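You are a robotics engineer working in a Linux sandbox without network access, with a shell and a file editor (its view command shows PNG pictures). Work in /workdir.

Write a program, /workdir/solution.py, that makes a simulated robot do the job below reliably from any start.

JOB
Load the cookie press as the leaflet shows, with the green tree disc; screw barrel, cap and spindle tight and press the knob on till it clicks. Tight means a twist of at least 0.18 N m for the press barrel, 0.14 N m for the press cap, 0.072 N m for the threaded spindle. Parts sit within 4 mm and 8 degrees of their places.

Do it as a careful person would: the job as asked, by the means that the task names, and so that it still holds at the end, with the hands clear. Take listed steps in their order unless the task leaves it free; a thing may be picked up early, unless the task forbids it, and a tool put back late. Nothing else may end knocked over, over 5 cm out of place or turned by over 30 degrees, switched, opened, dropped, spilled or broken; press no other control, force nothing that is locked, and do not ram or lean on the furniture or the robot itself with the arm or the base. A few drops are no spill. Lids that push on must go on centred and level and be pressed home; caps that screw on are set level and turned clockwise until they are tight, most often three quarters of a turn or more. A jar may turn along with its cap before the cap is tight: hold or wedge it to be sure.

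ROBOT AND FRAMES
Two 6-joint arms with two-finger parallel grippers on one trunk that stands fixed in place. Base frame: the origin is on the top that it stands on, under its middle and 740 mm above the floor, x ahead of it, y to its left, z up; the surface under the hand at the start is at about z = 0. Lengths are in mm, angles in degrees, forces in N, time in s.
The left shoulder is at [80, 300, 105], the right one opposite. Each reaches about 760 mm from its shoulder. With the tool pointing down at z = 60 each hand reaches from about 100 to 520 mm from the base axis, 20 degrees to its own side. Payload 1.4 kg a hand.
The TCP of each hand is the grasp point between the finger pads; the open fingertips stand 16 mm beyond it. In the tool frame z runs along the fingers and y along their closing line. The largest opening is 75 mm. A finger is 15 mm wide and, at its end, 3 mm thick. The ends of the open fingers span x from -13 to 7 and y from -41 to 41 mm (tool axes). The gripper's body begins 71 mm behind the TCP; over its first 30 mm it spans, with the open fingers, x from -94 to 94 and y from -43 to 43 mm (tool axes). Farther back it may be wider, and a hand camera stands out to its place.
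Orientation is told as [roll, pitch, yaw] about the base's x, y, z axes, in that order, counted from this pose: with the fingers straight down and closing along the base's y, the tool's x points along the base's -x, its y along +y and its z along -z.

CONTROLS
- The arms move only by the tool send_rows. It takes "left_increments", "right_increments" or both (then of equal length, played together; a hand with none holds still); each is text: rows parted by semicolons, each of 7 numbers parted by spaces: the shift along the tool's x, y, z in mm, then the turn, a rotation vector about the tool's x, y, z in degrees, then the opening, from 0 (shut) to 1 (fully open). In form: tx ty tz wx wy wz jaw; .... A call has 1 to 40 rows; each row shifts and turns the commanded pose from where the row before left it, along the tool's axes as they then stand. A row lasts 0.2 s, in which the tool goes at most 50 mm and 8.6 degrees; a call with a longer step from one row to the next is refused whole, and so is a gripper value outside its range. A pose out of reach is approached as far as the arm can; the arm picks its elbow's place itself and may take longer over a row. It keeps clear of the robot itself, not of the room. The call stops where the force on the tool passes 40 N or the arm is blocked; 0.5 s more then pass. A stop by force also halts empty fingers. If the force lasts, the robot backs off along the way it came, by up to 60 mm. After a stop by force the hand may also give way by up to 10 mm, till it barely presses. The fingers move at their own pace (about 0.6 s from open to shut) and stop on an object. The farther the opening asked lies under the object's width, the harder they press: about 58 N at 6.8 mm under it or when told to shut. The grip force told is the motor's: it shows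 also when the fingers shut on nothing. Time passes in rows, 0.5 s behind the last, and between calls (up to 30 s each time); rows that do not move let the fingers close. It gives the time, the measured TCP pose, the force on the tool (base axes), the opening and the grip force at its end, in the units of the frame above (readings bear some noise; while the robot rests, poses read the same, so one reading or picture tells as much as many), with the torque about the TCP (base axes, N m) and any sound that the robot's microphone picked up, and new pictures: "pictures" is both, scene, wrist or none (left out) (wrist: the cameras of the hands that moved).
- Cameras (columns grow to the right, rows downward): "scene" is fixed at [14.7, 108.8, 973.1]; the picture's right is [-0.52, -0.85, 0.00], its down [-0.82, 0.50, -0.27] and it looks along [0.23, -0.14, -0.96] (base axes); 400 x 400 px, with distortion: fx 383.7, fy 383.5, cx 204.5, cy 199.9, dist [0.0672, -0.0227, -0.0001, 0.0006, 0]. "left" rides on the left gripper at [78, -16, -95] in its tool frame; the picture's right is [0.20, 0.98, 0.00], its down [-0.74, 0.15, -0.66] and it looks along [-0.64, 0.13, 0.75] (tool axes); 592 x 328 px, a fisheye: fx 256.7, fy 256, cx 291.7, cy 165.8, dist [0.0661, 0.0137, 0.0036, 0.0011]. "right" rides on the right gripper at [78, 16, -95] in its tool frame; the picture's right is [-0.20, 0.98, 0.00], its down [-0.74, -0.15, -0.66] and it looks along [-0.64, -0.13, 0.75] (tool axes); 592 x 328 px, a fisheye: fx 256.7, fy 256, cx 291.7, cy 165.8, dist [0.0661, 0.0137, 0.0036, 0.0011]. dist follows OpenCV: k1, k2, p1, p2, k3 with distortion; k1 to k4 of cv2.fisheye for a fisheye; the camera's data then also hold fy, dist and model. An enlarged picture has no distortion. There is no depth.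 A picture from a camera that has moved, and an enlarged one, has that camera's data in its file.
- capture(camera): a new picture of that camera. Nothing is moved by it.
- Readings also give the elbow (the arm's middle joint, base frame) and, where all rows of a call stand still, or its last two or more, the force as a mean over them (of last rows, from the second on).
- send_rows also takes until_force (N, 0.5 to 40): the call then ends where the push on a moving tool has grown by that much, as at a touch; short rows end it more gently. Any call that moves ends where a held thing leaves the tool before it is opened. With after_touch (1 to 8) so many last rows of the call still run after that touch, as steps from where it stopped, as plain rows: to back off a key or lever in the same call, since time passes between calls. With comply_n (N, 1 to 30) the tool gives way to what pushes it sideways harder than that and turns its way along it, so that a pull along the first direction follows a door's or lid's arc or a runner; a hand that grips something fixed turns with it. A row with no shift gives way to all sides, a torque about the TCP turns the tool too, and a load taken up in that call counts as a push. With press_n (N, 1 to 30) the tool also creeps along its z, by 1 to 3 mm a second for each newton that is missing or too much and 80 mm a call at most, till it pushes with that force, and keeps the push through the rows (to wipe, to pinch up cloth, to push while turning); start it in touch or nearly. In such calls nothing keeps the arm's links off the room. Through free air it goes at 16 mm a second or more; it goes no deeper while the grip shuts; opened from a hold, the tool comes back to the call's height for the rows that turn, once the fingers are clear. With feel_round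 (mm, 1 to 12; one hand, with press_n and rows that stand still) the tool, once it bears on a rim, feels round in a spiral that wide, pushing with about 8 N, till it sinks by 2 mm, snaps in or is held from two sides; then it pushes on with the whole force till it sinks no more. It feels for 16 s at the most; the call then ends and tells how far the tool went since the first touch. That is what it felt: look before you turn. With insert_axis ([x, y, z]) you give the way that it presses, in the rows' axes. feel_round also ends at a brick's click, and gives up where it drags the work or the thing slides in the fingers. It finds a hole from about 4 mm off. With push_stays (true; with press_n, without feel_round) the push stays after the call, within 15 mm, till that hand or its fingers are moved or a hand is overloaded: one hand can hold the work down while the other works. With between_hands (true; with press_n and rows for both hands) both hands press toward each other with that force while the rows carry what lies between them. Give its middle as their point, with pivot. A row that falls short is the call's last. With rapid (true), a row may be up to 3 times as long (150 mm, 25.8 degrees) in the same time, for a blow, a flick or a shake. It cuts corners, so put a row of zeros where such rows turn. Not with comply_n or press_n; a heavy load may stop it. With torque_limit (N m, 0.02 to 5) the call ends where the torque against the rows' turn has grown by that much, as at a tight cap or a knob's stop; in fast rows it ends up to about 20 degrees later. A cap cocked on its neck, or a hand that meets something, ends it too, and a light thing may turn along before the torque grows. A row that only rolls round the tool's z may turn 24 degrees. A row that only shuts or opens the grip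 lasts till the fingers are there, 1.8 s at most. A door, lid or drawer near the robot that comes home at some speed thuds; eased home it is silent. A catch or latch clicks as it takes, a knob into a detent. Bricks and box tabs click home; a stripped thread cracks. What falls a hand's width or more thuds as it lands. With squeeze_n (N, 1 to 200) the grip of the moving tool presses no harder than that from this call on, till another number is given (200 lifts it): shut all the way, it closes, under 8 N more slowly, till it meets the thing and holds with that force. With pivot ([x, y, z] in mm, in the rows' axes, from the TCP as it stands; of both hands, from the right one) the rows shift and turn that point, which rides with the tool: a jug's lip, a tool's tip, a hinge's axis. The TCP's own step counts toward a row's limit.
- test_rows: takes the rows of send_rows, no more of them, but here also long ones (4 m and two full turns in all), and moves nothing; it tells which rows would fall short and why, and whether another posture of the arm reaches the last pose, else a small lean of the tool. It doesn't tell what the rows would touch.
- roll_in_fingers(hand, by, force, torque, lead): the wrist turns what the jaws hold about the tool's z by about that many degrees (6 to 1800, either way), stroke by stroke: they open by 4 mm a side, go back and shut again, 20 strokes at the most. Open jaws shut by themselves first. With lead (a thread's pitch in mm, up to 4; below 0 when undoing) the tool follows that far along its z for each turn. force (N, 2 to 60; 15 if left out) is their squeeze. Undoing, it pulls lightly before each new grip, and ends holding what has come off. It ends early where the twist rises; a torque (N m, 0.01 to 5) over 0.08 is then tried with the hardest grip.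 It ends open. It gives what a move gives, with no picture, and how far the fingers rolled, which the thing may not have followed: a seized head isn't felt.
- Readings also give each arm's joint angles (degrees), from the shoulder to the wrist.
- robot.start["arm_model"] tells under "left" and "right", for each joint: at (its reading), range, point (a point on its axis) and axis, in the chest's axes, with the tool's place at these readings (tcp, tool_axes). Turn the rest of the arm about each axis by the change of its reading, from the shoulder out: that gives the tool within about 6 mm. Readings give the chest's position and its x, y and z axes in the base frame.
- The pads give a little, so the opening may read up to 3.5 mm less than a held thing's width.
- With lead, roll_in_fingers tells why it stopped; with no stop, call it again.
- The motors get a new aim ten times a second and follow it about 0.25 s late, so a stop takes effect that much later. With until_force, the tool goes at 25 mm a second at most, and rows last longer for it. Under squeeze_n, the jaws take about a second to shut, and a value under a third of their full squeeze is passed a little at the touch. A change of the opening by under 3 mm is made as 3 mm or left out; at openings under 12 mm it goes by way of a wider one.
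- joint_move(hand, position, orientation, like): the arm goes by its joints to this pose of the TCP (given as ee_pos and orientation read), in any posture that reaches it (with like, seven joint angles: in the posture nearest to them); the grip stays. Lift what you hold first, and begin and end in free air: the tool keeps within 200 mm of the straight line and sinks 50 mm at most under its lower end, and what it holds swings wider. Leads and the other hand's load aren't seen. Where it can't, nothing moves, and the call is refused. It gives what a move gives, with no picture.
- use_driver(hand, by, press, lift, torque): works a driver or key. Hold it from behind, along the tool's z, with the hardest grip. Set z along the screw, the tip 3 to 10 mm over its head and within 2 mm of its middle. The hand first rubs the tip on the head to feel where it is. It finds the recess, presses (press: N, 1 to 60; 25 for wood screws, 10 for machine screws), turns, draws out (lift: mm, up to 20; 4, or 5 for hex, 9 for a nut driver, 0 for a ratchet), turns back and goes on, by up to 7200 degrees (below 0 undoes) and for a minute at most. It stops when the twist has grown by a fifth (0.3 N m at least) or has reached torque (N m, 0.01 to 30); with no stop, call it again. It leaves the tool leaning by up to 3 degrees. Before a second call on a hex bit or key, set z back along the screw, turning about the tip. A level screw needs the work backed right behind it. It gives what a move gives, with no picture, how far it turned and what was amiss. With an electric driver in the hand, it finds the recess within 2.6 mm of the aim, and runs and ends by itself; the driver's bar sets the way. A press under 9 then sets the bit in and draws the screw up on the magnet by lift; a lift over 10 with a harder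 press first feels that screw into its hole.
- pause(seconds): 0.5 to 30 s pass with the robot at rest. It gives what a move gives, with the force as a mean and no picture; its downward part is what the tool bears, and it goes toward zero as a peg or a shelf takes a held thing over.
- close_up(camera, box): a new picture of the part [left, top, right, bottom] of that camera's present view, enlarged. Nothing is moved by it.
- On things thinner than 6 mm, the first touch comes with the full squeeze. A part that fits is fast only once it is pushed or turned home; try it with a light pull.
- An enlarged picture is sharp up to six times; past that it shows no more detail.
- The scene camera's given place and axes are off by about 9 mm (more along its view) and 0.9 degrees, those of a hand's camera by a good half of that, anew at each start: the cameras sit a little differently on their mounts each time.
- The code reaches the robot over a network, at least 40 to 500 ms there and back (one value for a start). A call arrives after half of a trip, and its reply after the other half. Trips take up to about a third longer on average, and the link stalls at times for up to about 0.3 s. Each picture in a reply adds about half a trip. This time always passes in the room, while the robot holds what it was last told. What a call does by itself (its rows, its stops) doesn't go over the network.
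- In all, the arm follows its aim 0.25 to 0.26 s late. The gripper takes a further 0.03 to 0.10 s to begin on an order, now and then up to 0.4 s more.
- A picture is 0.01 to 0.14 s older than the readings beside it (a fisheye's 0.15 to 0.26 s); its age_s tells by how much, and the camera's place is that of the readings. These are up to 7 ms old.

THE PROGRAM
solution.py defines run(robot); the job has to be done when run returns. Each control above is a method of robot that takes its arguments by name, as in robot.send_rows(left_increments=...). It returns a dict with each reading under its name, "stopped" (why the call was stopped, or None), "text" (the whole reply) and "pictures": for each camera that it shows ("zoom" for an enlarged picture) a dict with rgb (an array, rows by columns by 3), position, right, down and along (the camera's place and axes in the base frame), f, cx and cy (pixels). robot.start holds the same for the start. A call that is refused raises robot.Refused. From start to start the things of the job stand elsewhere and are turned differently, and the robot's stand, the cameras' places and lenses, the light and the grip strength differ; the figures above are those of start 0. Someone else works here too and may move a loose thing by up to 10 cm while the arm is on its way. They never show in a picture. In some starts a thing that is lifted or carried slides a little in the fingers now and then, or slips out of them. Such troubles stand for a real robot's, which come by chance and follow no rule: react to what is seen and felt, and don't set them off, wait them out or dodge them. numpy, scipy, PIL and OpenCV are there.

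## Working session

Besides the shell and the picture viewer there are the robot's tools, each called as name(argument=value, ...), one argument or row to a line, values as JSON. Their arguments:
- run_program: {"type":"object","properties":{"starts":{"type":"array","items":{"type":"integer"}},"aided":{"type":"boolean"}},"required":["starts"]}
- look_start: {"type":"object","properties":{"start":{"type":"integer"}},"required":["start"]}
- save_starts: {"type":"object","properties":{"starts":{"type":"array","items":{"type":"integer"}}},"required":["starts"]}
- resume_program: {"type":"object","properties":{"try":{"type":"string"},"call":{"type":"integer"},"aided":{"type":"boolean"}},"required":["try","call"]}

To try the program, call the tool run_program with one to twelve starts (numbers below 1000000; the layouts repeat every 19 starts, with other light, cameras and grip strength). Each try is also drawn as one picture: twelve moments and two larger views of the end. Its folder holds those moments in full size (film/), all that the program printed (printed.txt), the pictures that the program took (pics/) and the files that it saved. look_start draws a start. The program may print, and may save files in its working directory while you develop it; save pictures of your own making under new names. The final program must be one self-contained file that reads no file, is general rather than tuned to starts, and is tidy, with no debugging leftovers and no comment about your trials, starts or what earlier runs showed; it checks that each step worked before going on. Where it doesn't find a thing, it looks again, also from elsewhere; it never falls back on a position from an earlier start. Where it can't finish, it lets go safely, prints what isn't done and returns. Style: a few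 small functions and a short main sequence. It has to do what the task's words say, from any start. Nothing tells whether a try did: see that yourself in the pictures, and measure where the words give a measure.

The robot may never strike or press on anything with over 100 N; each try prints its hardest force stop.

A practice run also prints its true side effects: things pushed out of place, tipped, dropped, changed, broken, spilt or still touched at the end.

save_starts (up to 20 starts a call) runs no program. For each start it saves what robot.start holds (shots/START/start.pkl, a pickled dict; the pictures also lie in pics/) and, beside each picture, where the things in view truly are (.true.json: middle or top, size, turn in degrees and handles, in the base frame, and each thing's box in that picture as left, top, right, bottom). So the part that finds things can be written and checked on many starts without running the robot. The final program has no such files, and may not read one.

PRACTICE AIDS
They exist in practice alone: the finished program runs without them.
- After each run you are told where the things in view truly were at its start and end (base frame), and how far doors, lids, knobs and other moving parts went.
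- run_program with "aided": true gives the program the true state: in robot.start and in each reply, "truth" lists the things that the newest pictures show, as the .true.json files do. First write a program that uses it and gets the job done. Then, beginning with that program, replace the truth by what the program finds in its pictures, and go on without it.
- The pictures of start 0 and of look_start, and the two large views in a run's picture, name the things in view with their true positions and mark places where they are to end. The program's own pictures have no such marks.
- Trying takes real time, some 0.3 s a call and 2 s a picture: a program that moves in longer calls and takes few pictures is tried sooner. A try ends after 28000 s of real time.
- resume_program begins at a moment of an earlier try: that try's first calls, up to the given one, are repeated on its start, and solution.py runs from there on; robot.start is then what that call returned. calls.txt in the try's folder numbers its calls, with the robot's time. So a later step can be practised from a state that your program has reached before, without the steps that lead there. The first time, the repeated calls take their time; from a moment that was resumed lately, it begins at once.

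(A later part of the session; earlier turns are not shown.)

run_program(
  starts=[0,1,3,6,7,10],
  aided=true,
)

```text
start 0: the program ran to its end; ended at 3028 s after 1093 calls; force stops 0; side effects: press spindle was dropped, not set down; picture: runs/027_start0/film.png
truly, at the start (base frame, mm): press nose ring middle [188.0, -46.0, 11.0], turned -93.0 degrees; tree disc middle [187.0, 185.0, 23.0], turned -93.0 degrees; chilled dough log middle [274.0, 195.0, 47.0], turned -150.0 degrees; piston middle [202.0, -168.0, 19.0], turned 47.0 degrees; press barrel middle [382.0, 75.0, 24.0], turned 2.0 degrees; press cap middle [303.0, -167.0, 21.0], turned 50.0 degrees; threaded spindle middle [290.0, -250.0, 62.0], turned -90.0 degrees; press knob middle [141.0, -249.0, 18.0], turned -30.0 degrees; parts board middle [240.0, -200.0, 18.0], turned -90.0 degrees; disc board middle [242.0, 182.0, 11.0], turned -93.0 degrees; star disc middle [190.0, 247.0, 23.0], turned -93.0 degrees; cross disc middle [183.0, 123.0, 23.0], turned -93.0 degrees; leaflet middle [498.0, -2.0, 133.0], turned -91.0 degrees; chip cookie middle [807.0, -150.0, 119.0], turned -83.0 degrees
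truly, at the end (base frame, mm): press nose ring middle [176.0, -56.0, 11.0], turned 116.0 degrees; press barrel middle [176.0, -56.0, 65.0], turned -74.0 degrees; press cap middle [176.0, -56.0, 119.0], turned -125.0 degrees; threaded spindle middle [176.0, -56.0, 166.0], turned 141.0 degrees; press knob middle [176.0, -56.0, 218.0], turned -92.0 degrees; star disc middle [190.0, 247.0, 23.0], turned -93.0 degrees; parts board middle [240.0, -200.0, 18.0], turned -90.0 degrees; disc board middle [242.0, 182.0, 11.0], turned -93.0 degrees; cross disc middle [184.0, 123.0, 23.0], turned -93.0 degrees
piston: the piston is not where it should be
spindle: the spindle is not where it should be
spindle: the spindle is not where it should be
spindle: the spindle is not where it should be
spindle: the spindle is not where it should be
spindle: the spindle is not where it should be
The press is loaded, tight and has its knob on.

start 1: the program ran to its end; ended at 1352 s after 496 calls; force stops 0; side effects: none; picture: runs/027_start1/film.png
truly, at the start (base frame, mm): press nose ring middle [236.0, -147.0, 11.0], turned -95.0 degrees; tree disc middle [242.0, 67.0, 23.0], turned -107.0 degrees; chilled dough log middle [310.0, 46.0, 47.0], turned 158.0 degrees; piston middle [243.0, -265.0, 19.0], turned -104.0 degrees; press barrel middle [339.0, -31.0, 31.0], turned 178.0 degrees; press cap middle [349.0, -204.0, 21.0], turned 95.0 degrees; threaded spindle middle [344.0, -347.0, 62.0], turned -88.0 degrees; press knob middle [258.0, -345.0, 18.0], turned -172.0 degrees; parts board middle [292.0, -298.0, 18.0], turned -88.0 degrees; leaflet middle [539.0, -123.0, 133.0], turned -90.0 degrees; star disc middle [259.0, 127.0, 23.0], turned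 -107.0 degrees; disc board middle [295.0, 52.0, 11.0], turned -107.0 degrees; cross disc middle [224.0, 8.0, 23.0], turned -107.0 degrees
truly, at the end (base frame, mm): press nose ring middle [243.0, -156.0, 11.0], turned 115.0 degrees; chilled dough log middle [243.0, -156.0, 52.0], turned 101.0 degrees; piston middle [243.0, -265.0, 19.0], turned -104.0 degrees; press barrel middle [243.0, -156.0, 65.0], turned -154.0 degrees; press cap middle [349.0, -204.0, 21.0], turned 95.0 degrees; threaded spindle middle [344.0, -347.0, 62.0], turned -88.0 degrees; press knob middle [258.0, -345.0, 18.0], turned -172.0 degrees; parts board middle [292.0, -298.0, 18.0], turned -88.0 degrees; star disc middle [259.0, 127.0, 23.0], turned -107.0 degrees; disc board middle [295.0, 52.0, 11.0], turned -107.0 degrees; leaflet middle [539.0, -123.0, 133.0], turned -90.0 degrees; cross disc middle [224.0, 8.0, 23.0], turned -107.0 degrees
dough: the dough sits -1 mm high, 9 mm aside and 6 degrees askew
dough: the dough is not where it should be
dough: the dough is not where it should be
dough: the dough is not where it should be
dough: the dough is not where it should be
dough: the dough is not where it should be
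dough: the dough is not where it should be
dough: the left arm was stopped (out of reach)
Stopped: gave up on the dough. Not done: dough, piston, cap, spindle, knob.

start 3: the program ran to its end; ended at 2018 s after 795 calls; force stops 0; side effects: none; picture: runs/027_start3/film.png
truly, at the start (base frame, mm): press nose ring middle [257.0, -38.0, 11.0], turned -100.0 degrees; tree disc middle [235.0, 160.0, 23.0], turned -90.0 degrees; chilled dough log middle [457.0, 194.0, 19.0], turned -97.0 degrees; piston middle [261.0, -146.0, 19.0], turned 110.0 degrees; press barrel middle [329.0, 90.0, 32.0], turned 157.0 degrees; press cap middle [352.0, -150.0, 21.0], turned 178.0 degrees; threaded spindle middle [340.0, -241.0, 62.0], turned -91.0 degrees; press knob middle [213.0, -238.0, 18.0], turned -111.0 degrees; parts board middle [290.0, -190.0, 18.0], turned -91.0 degrees; star disc middle [235.0, 222.0, 23.0], turned -90.0 degrees; disc board middle [290.0, 160.0, 11.0], turned -90.0 degrees; leaflet middle [544.0, -62.0, 133.0], turned -89.0 degrees; cross disc middle [235.0, 98.0, 23.0], turned -90.0 degrees
truly, at the end (base frame, mm): press nose ring middle [254.0, -54.0, 11.0], turned 163.0 degrees; chilled dough log middle [253.0, -53.0, 52.0], turned -50.0 degrees; piston middle [254.0, -54.0, 103.0], turned 128.0 degrees; press barrel middle [254.0, -54.0, 65.0], turned -127.0 degrees; press cap middle [254.0, -54.0, 119.0], turned -17.0 degrees; threaded spindle middle [254.0, -54.0, 166.0], turned -114.0 degrees; press knob middle [254.0, -54.0, 218.0], turned -147.0 degrees; star disc middle [235.0, 222.0, 23.0], turned -90.0 degrees; parts board middle [290.0, -190.0, 18.0], turned -91.0 degrees; disc board middle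 [290.0, 160.0, 11.0], turned -90.0 degrees; cross disc middle [235.0, 98.0, 23.0], turned -90.0 degrees; leaflet middle [544.0, -62.0, 133.0], turned -89.0 degrees
dough: the press is not where it should be
dough: the press is not where it should be
dough: the left arm was stopped (out of reach)
The press is loaded, tight and has its knob on.

start 6: the program ran to its end; ended at 1845 s after 734 calls; force stops 0; side effects: none; picture: runs/027_start6/film.png
truly, at the start (base frame, mm): press nose ring middle [263.0, -42.0, 11.0], turned -66.0 degrees; tree disc middle [241.0, 177.0, 23.0], turned -107.0 degrees; chilled dough log middle [421.0, 127.0, 40.0], turned 3.0 degrees; piston middle [293.0, -125.0, 19.0], turned 145.0 degrees; press barrel middle [303.0, 141.0, 32.0], turned 155.0 degrees; press cap middle [369.0, -138.0, 21.0], turned -171.0 degrees; threaded spindle middle [340.0, -250.0, 62.0], turned -90.0 degrees; press knob middle [270.0, -219.0, 18.0], turned 160.0 degrees; star disc middle [260.0, 236.0, 23.0], turned -107.0 degrees; parts board middle [290.0, -200.0, 18.0], turned -90.0 degrees; disc board middle [294.0, 160.0, 11.0], turned -107.0 degrees; cross disc middle [223.0, 117.0, 23.0], turned -107.0 degrees; leaflet middle [529.0, -35.0, 133.0], turned -91.0 degrees
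truly, at the end (base frame, mm): press nose ring middle [243.0, -64.0, 11.0], turned 68.0 degrees; tree disc middle [244.0, -63.0, 11.0], turned 14.0 degrees; chilled dough log middle [242.0, -63.0, 52.0], turned 168.0 degrees; piston middle [244.0, -63.0, 103.0], turned 116.0 degrees; press barrel middle [243.0, -64.0, 65.0], turned 113.0 degrees; press cap middle [243.0, -64.0, 119.0], turned 20.0 degrees; threaded spindle middle [243.0, -64.0, 166.0], turned -144.0 degrees; press knob middle [243.0, -64.0, 218.0], turned 127.0 degrees; star disc middle [260.0, 236.0, 23.0], turned -107.0 degrees; parts board middle [290.0, -200.0, 18.0], turned -90.0 degrees; disc board middle [294.0, 160.0, 11.0], turned -107.0 degrees; cross disc middle [223.0, 117.0, 23.0], turned -107.0 degrees
barrel: the barrel is not where it should be
cap: the cap doesn't show on the press
The press is loaded, tight and has its knob on.

start 7: the program ran to its end; ended at 1704 s after 704 calls; force stops 0; side effects: none; picture: runs/027_start7/film.png
truly, at the start (base frame, mm): press nose ring middle [229.0, -93.0, 11.0], turned -94.0 degrees; tree disc middle [227.0, 102.0, 23.0], turned -89.0 degrees; chilled dough log middle [327.0, 149.0, 47.0], turned -89.0 degrees; piston middle [211.0, -182.0, 19.0], turned -70.0 degrees; press barrel middle [381.0, 41.0, 31.0], turned 95.0 degrees; press cap middle [306.0, -178.0, 21.0], turned -36.0 degrees; threaded spindle middle [340.0, -300.0, 62.0], turned -90.0 degrees; press knob middle [254.0, -272.0, 18.0], turned 19.0 degrees; parts board middle [290.0, -250.0, 18.0], turned -90.0 degrees; star disc middle [227.0, 164.0, 23.0], turned -89.0 degrees; leaflet middle [530.0, -73.0, 133.0], turned -89.0 degrees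; disc board middle [282.0, 103.0, 11.0], turned -89.0 degrees; cross disc middle [228.0, 40.0, 23.0], turned -89.0 degrees
truly, at the end (base frame, mm): press nose ring middle [211.0, -92.0, 11.0], turned 108.0 degrees; press barrel middle [211.0, -92.0, 65.0], turned 14.0 degrees; press cap middle [211.0, -92.0, 119.0], turned 141.0 degrees; threaded spindle middle [211.0, -92.0, 166.0], turned -76.0 degrees; press knob middle [211.0, -92.0, 218.0], turned 127.0 degrees; parts board middle [290.0, -250.0, 18.0], turned -90.0 degrees; star disc middle [226.0, 164.0, 23.0], turned -89.0 degrees; disc board middle [282.0, 103.0, 11.0], turned -89.0 degrees; cross disc middle [228.0, 40.0, 23.0], turned -89.0 degrees; leaflet middle [530.0, -73.0, 133.0], turned -89.0 degrees
knob: the knob is not where it should be
The press is loaded, tight and has its knob on.

start 10: the program ran to its end; ended at 1537 s after 529 calls; force stops 1, the hardest at 40 N; side effects: none; picture: runs/027_start10/film.png
truly, at the start (base frame, mm): press nose ring middle [236.0, -84.0, 11.0], turned -110.0 degrees; tree disc middle [233.0, 106.0, 23.0], turned -87.0 degrees; chilled dough log middle [330.0, 156.0, 47.0], turned -87.0 degrees; piston middle [262.0, -239.0, 19.0], turned -51.0 degrees; press barrel middle [350.0, 79.0, 32.0], turned -127.0 degrees; press cap middle [348.0, -233.0, 21.0], turned 38.0 degrees; threaded spindle middle [341.0, -299.0, 62.0], turned -86.0 degrees; press knob middle [197.0, -299.0, 18.0], turned 110.0 degrees; parts board middle [288.0, -253.0, 18.0], turned -86.0 degrees; leaflet middle [536.0, -138.0, 133.0], turned -94.0 degrees; star disc middle [230.0, 168.0, 23.0], turned -87.0 degrees; disc board middle [288.0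, 109.0, 11.0], turned -87.0 degrees; cross disc middle [236.0, 44.0, 23.0], turned -87.0 degrees
truly, at the end (base frame, mm): press nose ring middle [233.0, -92.0, 11.0], turned -143.0 degrees; chilled dough log middle [234.0, -91.0, 52.0], turned -158.0 degrees; piston middle [262.0, -239.0, 19.0], turned -51.0 degrees; press barrel middle [233.0, -92.0, 65.0], turned 158.0 degrees; press cap middle [348.0, -233.0, 21.0], turned 38.0 degrees; threaded spindle middle [341.0, -299.0, 62.0], turned -86.0 degrees; press knob middle [197.0, -299.0, 18.0], turned 110.0 degrees; parts board middle [288.0, -253.0, 18.0], turned -86.0 degrees; star disc middle [234.0, 167.0, 23.0], turned -87.0 degrees; disc board middle [294.0, 110.0, 11.0], turned -87.0 degrees; cross disc middle [240.0, 37.0, 23.0], turned -58.0 degrees; leaflet middle [536.0, -138.0, 133.0], turned -94.0 degrees
dough: the dough sits -0 mm high, 8 mm aside and 5 degrees askew
dough: the dough is not where it should be
dough: the dough is not where it should be
dough: the right arm was stopped (stopped in row 12 (right hand): the force on the tool passed its limit at 40 N (the readings are from after the stop); the commanded pose is now the measured one)
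dough: the dough is not where it should be
dough: the dough is not where it should be
dough: the dough is not where it should be
dough: the dough is not where it should be
Stopped: gave up on the dough. Not done: dough, piston, cap, spindle, knob.
```

```bash
cd /workdir; cp -r src tmp/src_027; cat lg.sh; sh lg.sh 027_start1 170 | grep -v "^ #" | sed -n '1,400p' | awk '/DOUGH/{f=1} f' | head -70
```

```text
# lg.sh RUN : compact log
sed "s/TRUTH ring/T/; s/  */ /g; s/\['stops so far[^]]*\]//" runs/$1/log.txt | cut -c1-${2:-200}
>> assemble 180 DOUGH cpu 84
<< stance right score 15.5 pitch 28 aside False
 fit f182_066_dough [0.51, 0.51] at [315.4 38.3 8.3] moved [0.1 0.2 1.8] tilt 1.0 by 0.7 | T [310. 46. 47.] t0 y158
 fit f187_067_dough [0.54, 0.54] at [315.3 39.1 59.1] moved [ 0.6 1.2 -0.1] tilt 1.1 by 0.4 | T [311. 46. 98.] t0 y158
<< take right w 34.0 | T [311. 46. 98.] t0 y158
>> put_in 187 dough right
<< astray [ 2.3 79.3 0.2] | T [ -4. -4. 180.] t1 y104
<< vantages left score 12.3
<< watcher left dist 290 slant 64 ease 26 side 5
 fit f190_068_dough [0.58, 0.59] at [ 235. -167.5 140. ] moved [ 0.3 0.1 -0.2] tilt 0.2 by 0.2 | T [ -4. -4. 179.] t1 y104
 fit f191_069_dough [0.46, 0.47] at [ 234.3 -169.9 141.1] moved [-0.2 -2.4 1. ] tilt 0.7 by 0.6 | T [ -4. -4. 179.] t1 y104
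 fit f191_070_dough [0.46, 0.45] at [ 235. -167.5 140. ] moved [0.4 0.1 0. ] tilt 0.8 by 0.6 | T [ -4. -4. 179.] t1 y104
 fit f191_071_ring [0.3, 0.3] at [ 235.2 -161. 3.3] moved [-0.2 4.1 1. ] tilt 1.0 by 1.0 | T [ 238. -158. 11.] t0 y117
 fit f191_072_ring [0.36, 0.37] at [ 238. -163.9 1.8] moved [ 0.9 -3.5 -1.4] tilt 0.0 by 0.0 | T [ 238. -158. 11.] t0 y117
<< look True est [ -3.8 -4.3 138.4] drift [ 0.7 2.5 -1.1] | T [ -4. -4. 179.] t1 y104
<< astray [ 5.7 15.4 0.2] | T [ -4. -4. 179.] t1 y104
 fit f194_073_dough [0.61, 0.61] at [ 236.8 -164.2 123.2] moved [-0.1 -0. -0.1] tilt 0.5 by 0.1 | T [ -2. -1. 163.] t1 y104
 fit f195_074_dough [0.46, 0.46] at [ 236.8 -164. 123.5] moved [-0.1 0.6 0.3] tilt 1.0 by 0.5 | T [ -2. -1. 163.] t1 y104
 fit f195_075_dough [0.46, 0.46] at [ 236.9 -164.2 123.2] moved [ 0. 0.3 -0. ] tilt 0.9 by 0.5 | T [ -2. -1. 163.] t1 y104
 fit f195_076_ring [0.29, 0.29] at [ 235.6 -161.7 1.9] moved [-3.1 1.6 0.2] tilt 0.9 by 0.9 | T [ 238. -158. 11.] t0 y117
 fit f195_077_ring [0.38, 0.4] at [ 238.1 -162.6 1.2] moved [ 1.1 -2. -0.7] tilt 0.0 by 0.0 | T [ 238. -158. 11.] t0 y117
<< look True est [ -1.4 -1.6 122.4] drift [ 0.7 2.3 -1.3] | T [ -2. -1. 163.] t1 y104
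<< astray [ 2.1 -0.6 0.5] | T [ -2. -1. 163.] t1 y104
 fit f198_078_dough [0.61, 0.61] at [ 236.9 -163.6 122.3] moved [-0.1 -0. 0.1] tilt 0.3 by 0.1 | T [ -2. 0. 162.] t1 y104
 fit f199_079_dough [0.45, 0.45] at [ 237.3 -163.9 122.3] moved [ 0.5 -0.1 0. ] tilt 0.6 by 0.3 | T [ -2. 0. 162.] t1 y104
 fit f199_080_dough [0.45, 0.45] at [ 236.8 -163.4 122.5] moved [-0.1 0.6 0.2] tilt 0.9 by 0.6 | T [ -2. 0. 162.] t1 y104
 fit f199_081_ring [0.28, 0.29] at [ 235.5 -161.8 1.6] moved [-2.6 0.9 0.8] tilt 0.8 by 0.8 | T [ 238. -158. 11.] t0 y117
 fit f199_082_ring [0.38, 0.39] at [ 237.9 -163.3 1.1] moved [ 1. -2.5 -0.5] tilt 0.1 by 0.1 | T [ 238. -158. 11.] t0 y117
<< look True est [ -1.3 -0.7 122. ] drift [ 0.5 2.4 -1.6] | T [ -2. 0. 162.] t1 y104
<< astray [ 1.5 -1. 0.3] | T [ -2. 0. 162.] t1 y104
 fit f202_083_dough [0.6, 0.6] at [ 238.2 -163.1 123.5] moved [ 0. 0. -0.1] tilt 0.1 by 0.1 | T [ -1. 0. 163.] t1 y104
 fit f203_084_dough [0.45, 0.45] at [ 238.2 -162.9 123.3] moved [-0.3 0.6 -0.2] tilt 0.9 by 0.8 | T [ -1. 0. 163.] t1 y104
 fit f203_085_dough [0.45, 0.46] at [ 238.2 -163.3 123.6] moved [-0.3 0.4 0. ] tilt 1.0 by 0.9 | T [ -1. 0. 163.] t1 y104
 fit f203_086_ring [0.28, 0.29] at [ 235.6 -161.6 1.8] moved [-2.5 1.4 1.4] tilt 0.8 by 0.8 | T [ 238. -158. 11.] t0 y117
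 fit f203_087_ring [0.39, 0.39] at [ 238. -163.3 1.8] moved [ 0.9 -2.6 0.1] tilt 0.0 by 0.0 | T [ 238. -158. 11.] t0 y117
<< look True est [ -0.2 -0.2 123.1] drift [ 0.5 2.4 -1.4] | T [ -1. 0. 163.] t1 y104
<< astray [0.3 0.1 0.1] | T [ -1. 0. 163.] t1 y104
<< astray [ 0.3 123.1 0.1] | T [ -1. 0. 163.] t1 y104
 fit f205_088_dough [0.58, 0.36] at [ 238.1 -163.9 105.3] moved [0.4 0.3 0. ] tilt 0.3 by 0.5 | T [ -1. -1. 145.] t1 y104
 fit f206_089_dough [0.4, 0.36] at [ 237.6 -164.4 105. ] moved [-0.5 -0. -0.3] tilt 0.8 by 0.7 | T [ -1. -1. 145.] t1 y104
 fit f206_090_dough [0.4, 0.41] at [ 238.1 -163.9 105.3] moved [-0. 0.5 -0. ] tilt 0.8 by 0.7 | T [ -1. -1. 145.] t1 y104
 fit f206_091_ring [0.28, 0.28] at [ 236. -160.8 2.2] moved [-2.3 2.1 1.8] tilt 0.8 by 0.8 | T [ 238. -158. 11.] t0 y117
 fit f206_092_ring [0.33, 0.36] at [ 235. -162.2 2.2] moved [-2.2 -2.5 0. ] tilt 1.3 by 1.3 | T [ 238. -158. 11.] t0 y117
<< look True est [ -0.9 -1.5 104.5] drift [ 1. 2.9 -1.1] | T [ -1. -1. 145.] t1 y104
<< astray [ 1.7 -0.5 0.3] | T [ -1. -1. 145.] t1 y104
 fit f208_093_dough [0.51, 0.31] at [ 237.9 -164.1 60.7] moved [-0.9 -0.5 0.3] tilt 0.0 by 0.2 | T [ 1. -1. 100.] t1 y104
 fit f209_094_dough [0.35, 0.17] at [ 237.5 -160.9 61.7] moved [-0.6 3.6 1.1] tilt 0.7 by 0.6 | T [ 1. -1. 100.] t1 y104
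 fit f209_095_dough [0.35, 0.35] at [ 238. -164.1 60.5] moved [-0.1 0.3 -0.1] tilt 0.5 by 0.5 | T [ 1. -1. 100.] t1 y104
 fit f209_096_ring [0.29, 0.29] at [ 236.4 -164.2 1.3] moved [-2.5 -1.7 0.5] tilt 0.8 by 0.8 | T [ 238. -158. 11.] t0 y117
 fit f209_097_ring [0.39, 0.44] at [ 234.8 -163.5 2.7] moved [-2.9 -0.4 1.4] tilt 0.7 by 0.7 | T [ 238. -158. 11.] t0 y117
<< look True est [ 0.1 -0.8 59.5] drift [ 1.2 -0.3 -2. ] | T [ 1. -1. 100.] t1 y104
<< astray [ 0.8 -1.5 0. ] | T [ 1. -1. 100.] t1 y104
<< vantages right score 17.5
 fit f214_098_ring [0.35, 0.34] at [ 235. -162.6 2.3] moved [-2.6 0.6 1.1] tilt 0.8 by 0.8 | T [ 238. -158. 11.] t0 y117
 fit f214_099_dough [0.25, 0.3] at [ 233.8 -171.5 14.1] moved [-0.5 -4.7 -0.8] tilt 6.4 by 6.4 | T [ 1. -1. 52.] t0 y104
<< astray [ 8.9 -0.6 6.4] | T [ 1. -1. 52.] t0 y104
!! dough: the dough sits -1 mm high, 9 mm aside and 6 degrees askew
>> withdraw 214 left
>> withdraw 214 right
<< stance right score 2.3 pitch 20 aside False
 fit f217_100_dough [0.28, 0.32] at [ 237.3 -167.3 16.2] moved [1.5 0.3 2.3] tilt 0.3 by 6.4 | T [ 1. -1. 52.] t0 y104
<< stance right score 4.9 pitch 28 aside False
 fit f219_101_dough FAILED [0.05, 0.05] at [ 237.3 -167.3 16.2] moved [0. 0. 0.] tilt 0.3 by 0.0 | T [ 1. -1. 52.] t0 y104
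 fit f219_102_dough [0.39, 0.38] at [ 238.4 -180.6 24.7] moved [2.1 1.4 5.7] tilt 21.9 by 2.6 | T [ 1. -1. 52.] t0 y104
<< stance right score 6.4 pitch 20 aside False
 fit f221_103_dough [0.2, 0.21] at [ 241.5 -177. 22.9] moved [ 0.5 -0.9 -0.3] tilt 15.0 by 7.8 | T [ 1. -1. 52.] t0 y104
!! dough: the dough is not where it should be
>> withdraw 228 left
>> withdraw 228 right
>> search 231 dough
```

```bash
cd /workdir; for s in 0 1 3 6 7 10; do echo "== $s"; sh lg.sh 027_start$s 170 | grep -v "^ #" | grep -B4 "^!!" | grep -v "^>> withdraw" | head -42 | cut -c1-160; done
```

```text
== 0
 fit f237_115_piston FAILED [0.13, 0.13] at [ 205.4 -169.3 9.9] moved [0. 0. 0.] tilt 18.9 by 0.0 | T [ 272. -216. 19.] t0 y49
 fit f237_116_piston FAILED [0.12, 0.16] at [ 202. -167.4 9.9] moved [0. 0. 0.] tilt 19.5 by 0.0 | T [ 272. -216. 19.] t0 y49
 fit f237_117_piston FAILED [0.12, 0.14] at [ 198.6 -169.3 10. ] moved [0. 0. 0.] tilt 20.6 by 0.0 | T [ 272. -216. 19.] t0 y49
 fit f237_118_piston FAILED [0.13, 0.13] at [ 198.6 -173.3 10. ] moved [0. 0. 0.] tilt 21.1 by 0.0 | T [ 272. -216. 19.] t0 y49
!! piston: the piston is not where it should be
--
 fit f463_252_spindle FAILED [0.13, 0.12] at [198.7 -58.6 133.1] moved [0. 0. 0.] tilt 20.0 by 0.0 | T [102. -73. 9.] t86 y17
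 fit f463_253_spindle FAILED [0.12, 0.15] at [182.7 -49.3 133.1] moved [0. 0. 0.] tilt 20.0 by 0.0 | T [102. -73. 9.] t86 y17
 fit f463_254_spindle FAILED [0.16, 0.18] at [166.7 -58.6 133.1] moved [0. 0. 0.] tilt 20.0 by 0.0 | T [102. -73. 9.] t86 y17
 fit f463_255_spindle FAILED [0.1, 0.18] at [166.7 -77. 133.1] moved [0. 0. 0.] tilt 20.0 by 0.0 | T [102. -73. 9.] t86 y17
!! spindle: the spindle is not where it should be
--
 fit f523_265_spindle FAILED [0.12, 0.12] at [249.1 7. 14.8] moved [0. 0. 0.] tilt 98.5 by 0.0 | T [275. -33. 9.] t86 y-127
 fit f523_266_spindle FAILED [0.17, 0.22] at [239.7 -4.6 25.6] moved [0. 0. 0.] tilt 110.3 by 0.0 | T [275. -33. 9.] t86 y-127
 fit f523_267_spindle FAILED [0.15, 0.23] at [228.9 -17.6 18. ] moved [0. 0. 0.] tilt 101.9 by 0.0 | T [275. -33. 9.] t86 y-127
 fit f523_268_spindle FAILED [0.23, 0.22] at [227.7 -18.9 -0.4] moved [0. 0. 0.] tilt 82.3 by 0.0 | T [275. -33. 9.] t86 y-127
!! spindle: the spindle is not where it should be
--
 fit f580_274_spindle FAILED [0.18, 0.2] at [244.9 0.6 -5.9] moved [0. 0. 0.] tilt 73.7 by 0.0 | T [276. -34. 9.] t86 y-128
 fit f580_275_spindle FAILED [0.16, 0.22] at [251. 7.5 10.1] moved [0. 0. 0.] tilt 90.9 by 0.0 | T [276. -34. 9.] t86 y-128
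 fit f580_276_spindle FAILED [0.19, 0.2] at [245.2 0.3 26.1] moved [0. 0. 0.] tilt 108.2 by 0.0 | T [276. -34. 9.] t86 y-128
 fit f580_277_spindle FAILED [0.16, 0.21] at [233.5 -14. 26. ] moved [0. 0. 0.] tilt 108.2 by 0.0 | T [276. -34. 9.] t86 y-128
!! spindle: the spindle is not where it should be
--
 fit f655_309_spindle FAILED [0.08, 0.13] at [198.5 -58.5 133.2] moved [0. 0. 0.] tilt 20.0 by 0.0 | T [377. 21. 9.] t86 y156
 fit f655_310_spindle FAILED [0.13, 0.1] at [182.5 -49.2 133.2] moved [0. 0. 0.] tilt 20.0 by 0.0 | T [377. 21. 9.] t86 y156
 fit f655_311_spindle FAILED [0.1, 0.12] at [166.5 -58.5 133.2] moved [0. 0. 0.] tilt 20.0 by 0.0 | T [377. 21. 9.] t86 y156
 fit f655_312_spindle FAILED [0.15, 0.15] at [166.5 -76.9 133.2] moved [0. 0. 0.] tilt 20.0 by 0.0 | T [377. 21. 9.] t86 y156
!! spindle: the spindle is not where it should be
--
 fit f697_316_spindle FAILED [0.18, 0.18] at [ 105.4 -221.1 9.7] moved [0. 0. 0.] tilt 24.0 by 0.0 | T [377. 21. 9.] t86 y156
 fit f697_317_spindle FAILED [0.2, 0.16] at [ 89.5 -211.8 9.5] moved [0. 0. 0.] tilt 23.7 by 0.0 | T [377. 21. 9.] t86 y156
 fit f697_318_spindle FAILED [0.2, 0.25] at [ 73.5 -221. 8.3] moved [0. 0. 0.] tilt 20.1 by 0.0 | T [377. 21. 9.] t86 y156
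 fit f697_319_spindle FAILED [0.19, 0.28] at [ 73.5 -239.5 7.1] moved [0. 0. 0.] tilt 16.1 by 0.0 | T [377. 21. 9.] t86 y156
!! spindle: the spindle is not where it should be
--
 fit f1092_475_ring [0.37, 0.37] at [181.1 -59.7 2.4] moved [ 2.6 -5.2 0.7] tilt 0.7 by 0.7 | T [176. -56. 11.] t0 y116
 fit f1092_476_knob [0.33, 0.33] at [183.3 -58.3 210.1] moved [ 0.7 -0.4 -1.8] tilt 1.0 by 1.0 | T [ 0. 0. 218.] t0 y-92
<< astray [ 0.8 -1.8 1. ] | T [ 0. 0. 218.] t0 y-92
<< assemble | T [ 0. 0. 218.] t0 y-92
!! The press is loaded, tight and has its knob on.
== 1
<< vantages right score 17.5
 fit f214_098_ring [0.35, 0.34] at [ 235. -162.6 2.3] moved [-2.6 0.6 1.1] tilt 0.8 by 0.8 | T [ 238. -158. 11.] t0 y117
 fit f214_099_dough [0.25, 0.3] at [ 233.8 -171.5 14.1] moved [-0.5 -4.7 -0.8] tilt 6.4 by 6.4 | T [ 1. -1. 52.] t0 y104
<< astray [ 8.9 -0.6 6.4] | T [ 1. -1. 52.] t0 y104
!! dough: the dough sits -1 mm high, 9 mm aside and 6 degrees askew
--
 fit f219_101_dough FAILED [0.05, 0.05] at [ 237.3 -167.3 16.2] moved [0. 0. 0.] tilt 0.3 by 0.0 | T [ 1. -1. 52.] t0 y104
 fit f219_102_dough [0.39, 0.38] at [ 238.4 -180.6 24.7] moved [2.1 1.4 5.7] tilt 21.9 by 2.6 | T [ 1. -1. 52.] t0 y104
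<< stance right score 6.4 pitch 20 aside False
 fit f221_103_dough [0.2, 0.21] at [ 241.5 -177. 22.9] moved [ 0.5 -0.9 -0.3] tilt 15.0 by 7.8 | T [ 1. -1. 52.] t0 y104
!! dough: the dough is not where it should be
--
 fit f270_108_dough FAILED [0.17, 0.12] at [ 253.6 -194.2 28.6] moved [0. 0. 0.] tilt 28.9 by 0.0 | T [ 1. 1. 52.] t0 y103
 fit f270_109_dough [0.21, 0.42] at [ 223.8 -151.2 53.4] moved [-29.2 24.8 29.7] tilt 1.7 by 25.9 | T [ 1. 1. 52.] t0 y103
<< stance right score 15.5 pitch 28 aside False
 fit f272_110_dough [0.16, 0.44] at [ 220.2 -174.3 58.6] moved [ -3.5 -25. 5.1] tilt 1.8 by 2.7 | T [ 1. 1. 52.] t0 y103
!! dough: the dough is not where it should be
--
 fit f312_114_dough FAILED [0.0, 0.0] at [ 300.5 -156.9 9.3] moved [0. 0. 0.] tilt 20.1 by 0.0 | T [ 1. 1. 52.] t0 y103
 fit f312_115_dough FAILED [0.08, 0.08] at [ 288.8 -150.1 8.9] moved [0. 0. 0.] tilt 18.7 by 0.0 | T [ 1. 1. 52.] t0 y103
 fit f312_116_dough FAILED [0.02, 0.02] at [ 277.1 -156.9 8.9] moved [0. 0. 0.] tilt 18.6 by 0.0 | T [ 1. 1. 52.] t0 y103
 fit f312_117_dough FAILED [0.0, 0.0] at [ 277.1 -170.4 9.2] moved [0. 0. 0.] tilt 20.0 by 0.0 | T [ 1. 1. 52.] t0 y103
!! dough: the dough is not where it should be
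--
 fit f355_121_dough [0.09, 0.21] at [ 315.5 -188.8 44.4] moved [14.6 8.8 8.4] tilt 59.4 by 27.3 | T [ 1. 1. 52.] t0 y103
<< stance right score 15.5 pitch 28 aside False
 fit f358_122_dough FAILED [0.14, 0.16] at [ 315.5 -188.8 44.4] moved [0. 0. 0.] tilt 59.4 by 0.0 | T [ 1. 1. 52.] t0 y103
 fit f358_123_dough [0.19, 0.03] at [ 310.3 -202.3 48.9] moved [-2.7 -7.3 -6.9] tilt 77.2 by 3.0 | T [ 1. 1. 52.] t0 y103
!! dough: the dough is not where it should be
--
 fit f403_127_dough FAILED [0.0, 0.0] at [ 293. -142.1 8.8] moved [0. 0. 0.] tilt 18.9 by 0.0 | T [ 1. 1. 52.] t0 y103
 fit f403_128_dough FAILED [0.03, 0.03] at [ 281.3 -135.4 9. ] moved [0. 0. 0.] tilt 19.9 by 0.0 | T [ 1. 1. 52.] t0 y103
 fit f403_129_dough FAILED [0.07, 0.07] at [ 269.6 -142.1 9.3] moved [0. 0. 0.] tilt 21.1 by 0.0 | T [ 1. 1. 52.] t0 y103
 fit f403_130_dough FAILED [0.0, 0.0] at [ 269.6 -155.6 9.3] moved [0. 0. 0.] tilt 21.1 by 0.0 | T [ 1. 1. 52.] t0 y103
!! dough: the dough is not where it should be
--
<< find spindle 0.23
<< chart ring [ 237. -163. 13.] t0 disc [ 237. -163. 13.] t0 barrel [ 237. -163. 67.] t0 cross disc [228. 2. 24.] t1 star disc [268. 120. 22.] t1 knob [ 249. -3
<< stance right score 15.5 pitch 28 aside False
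 fit f438_131_dough [0.2, 0.13] at [ 280.2 -142.1 7.5] moved [-0.6 -5.2 -0.7] tilt 7.9 by 4.8 | T [ 1. 1. 52.] t0 y103
!! dough: the dough is not where it should be
--
== 3
 fit f178_068_dough [0.33, 0.39] at [277.9 -41.2 134.5] moved [12.1 -0.7 -5.2] tilt 15.7 by 17.0 | T [ -1. -15. 168.] t155 y-90
 fit f178_069_ring FAILED [0.18, 0.2] at [271.6 -52.1 8.6] moved [0. 0. 0.] tilt 0.0 by 0.0 | T [260. -46. 11.] t0 y-127
 fit f178_070_ring FAILED [0.13, 0.05] at [271.6 -52.1 8.6] moved [0. 0. 0.] tilt 0.0 by 0.0 | T [260. -46. 11.] t0 y-127
<< look False est [ 5.6 9.6 130. ] drift [ 43.5 -32.6 13. ] | T [ -1. -15. 168.] t155 y-90
!! dough: the press is not where it should be
--
 fit f228_083_dough [0.5, 0.5] at [252.8 -51.3 142.8] moved [ 1.3 0.7 -0.3] tilt 4.6 by 3.0 | T [-13. -1. 180.] t174 y-95
 fit f228_084_ring FAILED [0.2, 0.22] at [254.6 -49.5 19.6] moved [0. 0. 0.] tilt 0.0 by 0.0 | T [260. -46. 11.] t0 y-127
 fit f228_085_ring FAILED [0.17, 0.16] at [254.6 -49.5 19.6] moved [0. 0. 0.] tilt 0.0 by 0.0 | T [260. -46. 11.] t0 y-127
<< look False est [ -1.2 -1.7 123.4] drift [ 7.6 0.2 -1.3] | T [-13. -1. 180.] t174 y-95
!! dough: the press is not where it should be
--
 fit f284_109_ring [0.33, 0.34] at [264.7 -54. 3.8] moved [-1.7 -0.5 -0.3] tilt 0.8 by 0.8 | T [260. -46. 11.] t0 y-127
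 fit f284_110_ring FAILED [0.15, 0.15] at [266.2 -54.8 3.8] moved [0. 0. 0.] tilt 0.0 by 0.0 | T [260. -46. 11.] t0 y-127
<< look True est [ -0.1 -0.8 105.5] drift [ 1.9 -4.1 1.2] | T [ 0. -3. 146.] t179 y23
<< astray [0.8 0.5 0.4] | T [ 0. -3. 146.] t179 y23
!! dough: the left arm was stopped (out of reach)
--
 fit f794_435_ring [0.41, 0.41] at [256.7 -56.1 2.1] moved [-4. -0.6 1.5] tilt 0.6 by 0.6 | T [254. -54. 11.] t0 y163
 fit f794_436_knob [0.39, 0.39] at [258.8 -57.5 209.7] moved [ 0.4 -0.2 -1.8] tilt 0.9 by 0.9 | T [ 0. 0. 218.] t0 y-147
<< astray [ 0.3 -1.8 0.9] | T [ 0. 0. 218.] t0 y-147
<< assemble | T [ 0. 0. 218.] t0 y-147
!! The press is loaded, tight and has its knob on.
== 6
<< tell_ends axis [-0.52 -0.85 0.02] | T [303. 141. 32.] t90 y150
<< stance left score 15.5 pitch 63 aside False
<< stance left score 15.5 pitch 63 aside False
 fit f088_040_barrel [0.33, 0.34] at [336.4 185.7 32.3] moved [-0.7 -1. 0. ] tilt 88.7 by 0.5 | T [303. 141. 32.] t90 y150
!! barrel: the barrel is not where it should be
--
 fit f398_196_cap [0.66, 0.66] at [269.9 -47.6 109.7] moved [ 0.7 1. -1.8] tilt 0.8 by 0.8 | T [ 0. 0. 122.] t0 y155
 fit f398_197_ring [0.36, 0.48] at [274.2 -60.4 20.7] moved [ 4.3 -12.8 15.1] tilt 1.1 by 1.1 | T [265. -50. 11.] t0 y171
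<< stroke 150 deg [0.08 0.06 0.07 0.09 0.08 0.08] F [-1.5 -2.8 -0.6] | T [265. -50. 11.] t0 y171
 fit f411_198_cap FAILED [0.27, 0.29] at [271. -49. 126.6] moved [0. 0. 0.] tilt 0.0 by 0.0 | T [ 0. 0. 121.] t0 y5
!! cap: the cap doesn't show on the press
--
 fit f731_340_ring [0.41, 0.41] at [247.6 -63.3 0.8] moved [-3. -2.5 0.3] tilt 0.3 by 0.3 | T [243. -64. 11.] t0 y68
 fit f731_341_knob [0.4, 0.4] at [248.4 -62.2 208.1] moved [ 0.4 0.4 -2.2] tilt 1.0 by 1.0 | T [ 0. 0. 218.] t0 y127
<< astray [ 0.4 -2.2 1. ] | T [ 0. 0. 218.] t0 y127
<< assemble | T [ 0. 0. 218.] t0 y127
!! The press is loaded, tight and has its knob on.
== 7
 fit f585_250_knob FAILED [0.11, 0.1] at [ 255.4 -270.8 9.1] moved [0. 0. 0.] tilt 19.8 by 0.0 | T [ 337. -216. 18.] t0 y12
 fit f585_251_knob FAILED [0.11, 0.14] at [ 252.2 -269. 9.2] moved [0. 0. 0.] tilt 20.4 by 0.0 | T [ 337. -216. 18.] t0 y12
 fit f585_252_knob FAILED [0.11, 0.13] at [ 249.1 -270.8 9.2] moved [0. 0. 0.] tilt 20.7 by 0.0 | T [ 337. -216. 18.] t0 y12
 fit f585_253_knob FAILED [0.11, 0.13] at [ 249.1 -274.4 9.2] moved [0. 0. 0.] tilt 20.3 by 0.0 | T [ 337. -216. 18.] t0 y12
!! knob: the knob is not where it should be
--
 fit f703_341_ring [0.37, 0.37] at [211.5 -91.4 2.9] moved [-1.7 -0.4 0.6] tilt 0.5 by 0.5 | T [211. -92. 11.] t0 y108
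 fit f703_342_knob [0.43, 0.43] at [213.2 -90.6 210.4] moved [ 0.1 -0.3 -2. ] tilt 0.7 by 0.7 | T [ 0. 0. 218.] t0 y127
<< astray [ 0.3 -2. 0.7] | T [ 0. 0. 218.] t0 y127
<< assemble | T [ 0. 0. 218.] t0 y127
!! The press is loaded, tight and has its knob on.
== 10
<< vantages left score 17.9
 fit f242_136_ring [0.29, 0.3] at [233.4 -97.1 5.2] moved [-0.2 1.2 -0.9] tilt 0.5 by 0.5 | T [236. -90. 11.] t0 y-144
 fit f242_137_dough [0.24, 0.28] at [240.4 -92.2 17.5] moved [ 3.2 2.5 -0.2] tilt 5.1 by 5.1 | T [ 0. 1. 52.] t0 y-160
<< astray [ 7.6 -0.1 5.1] | T [ 0. 1. 52.] t0 y-160
!! dough: the dough sits -0 mm high, 8 mm aside and 5 degrees askew
--
<< stance left score 12.5 pitch 36 aside False
 fit f249_140_dough [0.29, 0.3] at [248.4 -73.3 22. ] moved [ 4.9 11.8 2.2] tilt 5.2 by 6.9 | T [ 0. 1. 52.] t0 y-160
<< stance left score 15.5 pitch 28 aside False
 fit f251_141_dough [0.27, 0.29] at [243.8 -71.7 26.5] moved [-4.9 1.2 4.6] tilt 4.5 by 0.8 | T [ 0. 1. 52.] t0 y-160
!! dough: the dough is not where it should be
--
<< stance left score 15.5 pitch 28 aside False
 fit f301_146_dough [0.26, 0.29] at [248.9 -58.4 42.5] moved [-5.9 -2.2 13.9] tilt 20.7 by 19.1 | T [ 0. 2. 52.] t0 y-158
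<< stance left score 8.1 pitch 65 aside False
 fit f303_147_dough [0.31, 0.3] at [243.2 -68.2 43.9] moved [-5.6 -5.3 2.8] tilt 14.4 by 6.7 | T [ 0. 2. 52.] t0 y-158
!! dough: the dough is not where it should be
--
 fit f348_152_dough [0.27, 0.28] at [286.5 -70.6 19.2] moved [0.9 6. 3.1] tilt 37.3 by 1.8 | T [ 0. 2. 52.] t0 y-158
<< stance right score 15.5 pitch 20 aside False
 fit f350_153_dough FAILED [0.16, 0.07] at [286.5 -70.6 19.2] moved [0. 0. 0.] tilt 37.3 by 0.0 | T [ 0. 2. 52.] t0 y-158
 fit f350_154_dough [0.18, 0.22] at [ 276.8 -103.8 30.9] moved [ 15.2 -8. -10.5] tilt 76.5 by 45.8 | T [ 0. 2. 52.] t0 y-158
!! dough: the right arm was stopped (stopped in row 12 (right hand): the force on the tool passed its limit at 40 N (the readings are from after the stop); the 
--
 fit f357_157_dough FAILED [0.14, 0.18] at [ 285.9 -104.9 41.1] moved [0. 0. 0.] tilt 91.4 by 0.0 | T [ 0. 2. 52.] t0 y-158
 fit f357_158_dough [0.14, 0.24] at [278.4 -87.6 24.1] moved [-3.6 15.1 -2.2] tilt 69.4 by 12.5 | T [ 0. 2. 52.] t0 y-158
<< stance right score 12.5 pitch 55 aside False
 fit f359_159_dough [0.23, 0.21] at [280.9 -84.9 29.7] moved [2.3 3.5 2.9] tilt 73.6 by 4.2 | T [ 0. 2. 52.] t0 y-158
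!! dough: the dough is not where it should be
--
 fit f416_166_dough FAILED [0.13, 0.13] at [274.2 -70.6 22.1] moved [0. 0. 0.] tilt 43.8 by 0.0 | T [ 0. 2. 52.] t0 y-158
 fit f416_167_dough FAILED [0.14, 0.12] at [273.9 -57.2 21.1] moved [0. 0. 0.] tilt 41.8 by 0.0 | T [ 0. 2. 52.] t0 y-158
 fit f416_168_dough FAILED [0.12, 0.17] at [263. -51. 15.9] moved [0. 0. 0.] tilt 28.5 by 0.0 | T [ 0. 2. 52.] t0 y-158
 fit f416_169_dough [0.11, 0.23] at [258.7 -61.3 7.4] moved [ 6.3 7.2 -4.4] tilt 10.7 by 14.8 | T [ 0. 2. 52.] t0 y-158
!! dough: the dough is not where it should be
--
<< stance left score 14.5 pitch 36 aside False
 fit f468_171_dough [0.19, 0.3] at [249.7 -56. 44.7] moved [-7.6 1.9 22. ] tilt 18.2 by 11.2 | T [ 0. 2. 52.] t0 y-158
<< stance left score 13.1 pitch 55 aside False
 fit f470_172_dough [0.3, 0.3] at [248.5 -52.2 46.9] moved [-0.6 4.8 2.5] tilt 16.5 by 1.8 | T [ 0. 2. 52.] t0 y-158
!! dough: the dough is not where it should be
--
```

```bash
cd /workdir; sh lg.sh 027_start0 190 | awk '/SPINDLE/{f=1} f' | awk '/put_in/{g=1} g' | head -75 | grep -v "fit f.*\(ring\|spindle\) \[" | cut -c1-190
```

```text
>> put_in 397 spindle right
 #398 1107.0 r n12 [179.4, -59.7, 254.3] [-2.1, -30.6, 105.9] F [-2.55, -2.3, -5.13] [0.07, 0.09, -0.05] w 20.3 57.9 
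<< astray [ 2.3 25.7 0.1] | T [ -1. 1. 212.] t1 y-36
<< vantages left score 15.0
 #399 1112.0 l n15 [145.0, 47.3, 184.4] [-26.8, -24.8, -33.0] F [-0.04, 0.03, 2.85] [0.08, -0.02, 0.03] w 74.9 0.0 
<< watcher left dist 246 slant 67 ease 20 side 72
 fit f401_177_ring FAILED [0.15, 0.14] at [171.2 -40.8 12.1] moved [0. 0. 0.] tilt 0.0 by 0.0 | T [179. -62. 11.] t0 y130
<< look True est [ 12.5 -21.3 147.5] drift [-10.8 23.4 5.2] | T [ -1. 0. 212.] t2 y-36
<< astray [24.7 11.5 0.4] | T [ -1. 0. 212.] t2 y-36
 #402 1118.2 r n8 [167.5, -41.0, 243.0] [-1.7, -30.4, 105.8] F [0.93, -1.25, 2.06] [0.01, 0.07, 0.09] w 20.3 58.0 
 #403 1124.3 r n26 [165.7, -39.4, 243.1] [-2.3, -30.6, 106.4] F [3.2, 2.3, 1.3] [0.0, 0.04, 0.03] w 20.3 57.9 
 fit f405_182_ring FAILED [0.18, 0.2] at [174.1 -47.6 10.2] moved [0. 0. 0.] tilt 0.0 by 0.0 | T [179. -62. 11.] t0 y130
<< look True est [ -3.3 7.2 137.9] drift [-8.2 17.1 7.2] | T [-13. 21. 200.] t2 y-35
<< astray [7.9 1.9 0.3] | T [-13. 21. 200.] t2 y-35
 #406 1130.3 r n4 [169.9, -45.1, 241.0] [-2.1, -30.7, 106.2] F [1.42, 4.23, 3.51] [0.01, -0.05, -0.13] w 20.3 57.9 
 #407 1136.3 r n26 [169.7, -46.1, 241.5] [-2.0, -30.3, 106.0] F [-2.3, -0.5, -0.9] [-0.03, -0.03, -0.1] w 20.3 58.0 
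<< look True est [ -7.1 10.9 145.3] drift [-7. 16.3 3.4] | T [-10. 14. 199.] t2 y-35
<< astray [13. 9.3 0.3] | T [-10. 14. 199.] t2 y-35
 #410 1142.7 r n6 [177.5, -56.8, 232.9] [-1.8, -30.3, 106.1] F [1.94, 4.15, 4.09] [-0.07, 0.01, -0.07] w 20.3 58.2 
 #411 1148.8 r n26 [175.7, -56.9, 231.1] [-1.9, -30.3, 106.2] F [1.7, 1.9, 1.5] [-0.03, -0.02, -0.08] w 20.3 58.2 
<< look True est [ -0.8 -1.5 135.4] drift [-9.1 20. 4.5] | T [ -4. 3. 189.] t2 y-35
<< astray [ 1.7 -0.6 0.3] | T [ -4. 3. 189.] t2 y-35
 #414 1154.8 r n3 [175.6, -55.7, 230.6] [-1.6, -30.5, 106.1] F [-1.97, -2.2, -3.42] [-0.1, -0.06, 0.02] w 20.3 57.9 
 #415 1160.8 r n26 [176.2, -56.1, 230.6] [-1.9, -30.5, 106.2] F [3.1, 2.8, 4.1] [-0.02, 0.01, 0.02] w 20.3 58.0 
<< look True est [ -0.7 0.7 135. ] drift [-8.4 18.5 4.2] | T [ -4. 4. 188.] t2 y-35
<< astray [ 1. -1. 0.1] | T [ -4. 4. 188.] t2 y-35
<< astray [ 1. 135. 0.1] | T [ -4. 4. 188.] t2 y-35
 #418 1168.1 r n7 [175.0, -57.0, 224.3] [-1.9, -30.4, 106.3] F [2.23, 0.19, 9.64] [-0.25, 0.15, 0.09] w 20.3 58.0 
<< look True est [ 1.8 -3.3 131.9] drift [-9.2 16.4 1. ] | T [ -4. 2. 182.] t1 y-34
<< astray [3.8 3.9 1.2] | T [ -4. 2. 182.] t1 y-34
 #421 1174.8 r n5 [175.4, -55.8, 230.2] [-1.8, -30.3, 106.2] F [-2.13, -3.96, -5.97] [0.05, 0.01, 0.0] w 20.3 58.1 
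<< look True est [ 1.5 3.4 133.6] drift [-8.8 17.7 4. ] | T [ -2. 7. 188.] t2 y-34
<< astray [3.7 1.6 0.2] | T [ -2. 7. 188.] t2 y-34
<< look True est [ 0.8 4.9 134.8] drift [-8.2 16.9 3.7] | T [ -2. 7. 188.] t2 y-34
<< astray [ 5. -1.2 0.1] | T [ -2. 7. 188.] t2 y-34
 #426 1185.7 r n4 [174.7, -61.4, 230.2] [-1.9, -30.3, 106.2] F [1.68, 3.92, 3.35] [0.01, -0.03, -0.07] w 20.3 58.2 
 #427 1191.8 r n26 [173.2, -60.1, 231.5] [-1.9, -30.5, 106.3] F [0.6, 0.9, 0.8] [0.02, 0.03, 0.01] w 20.3 57.9 
```

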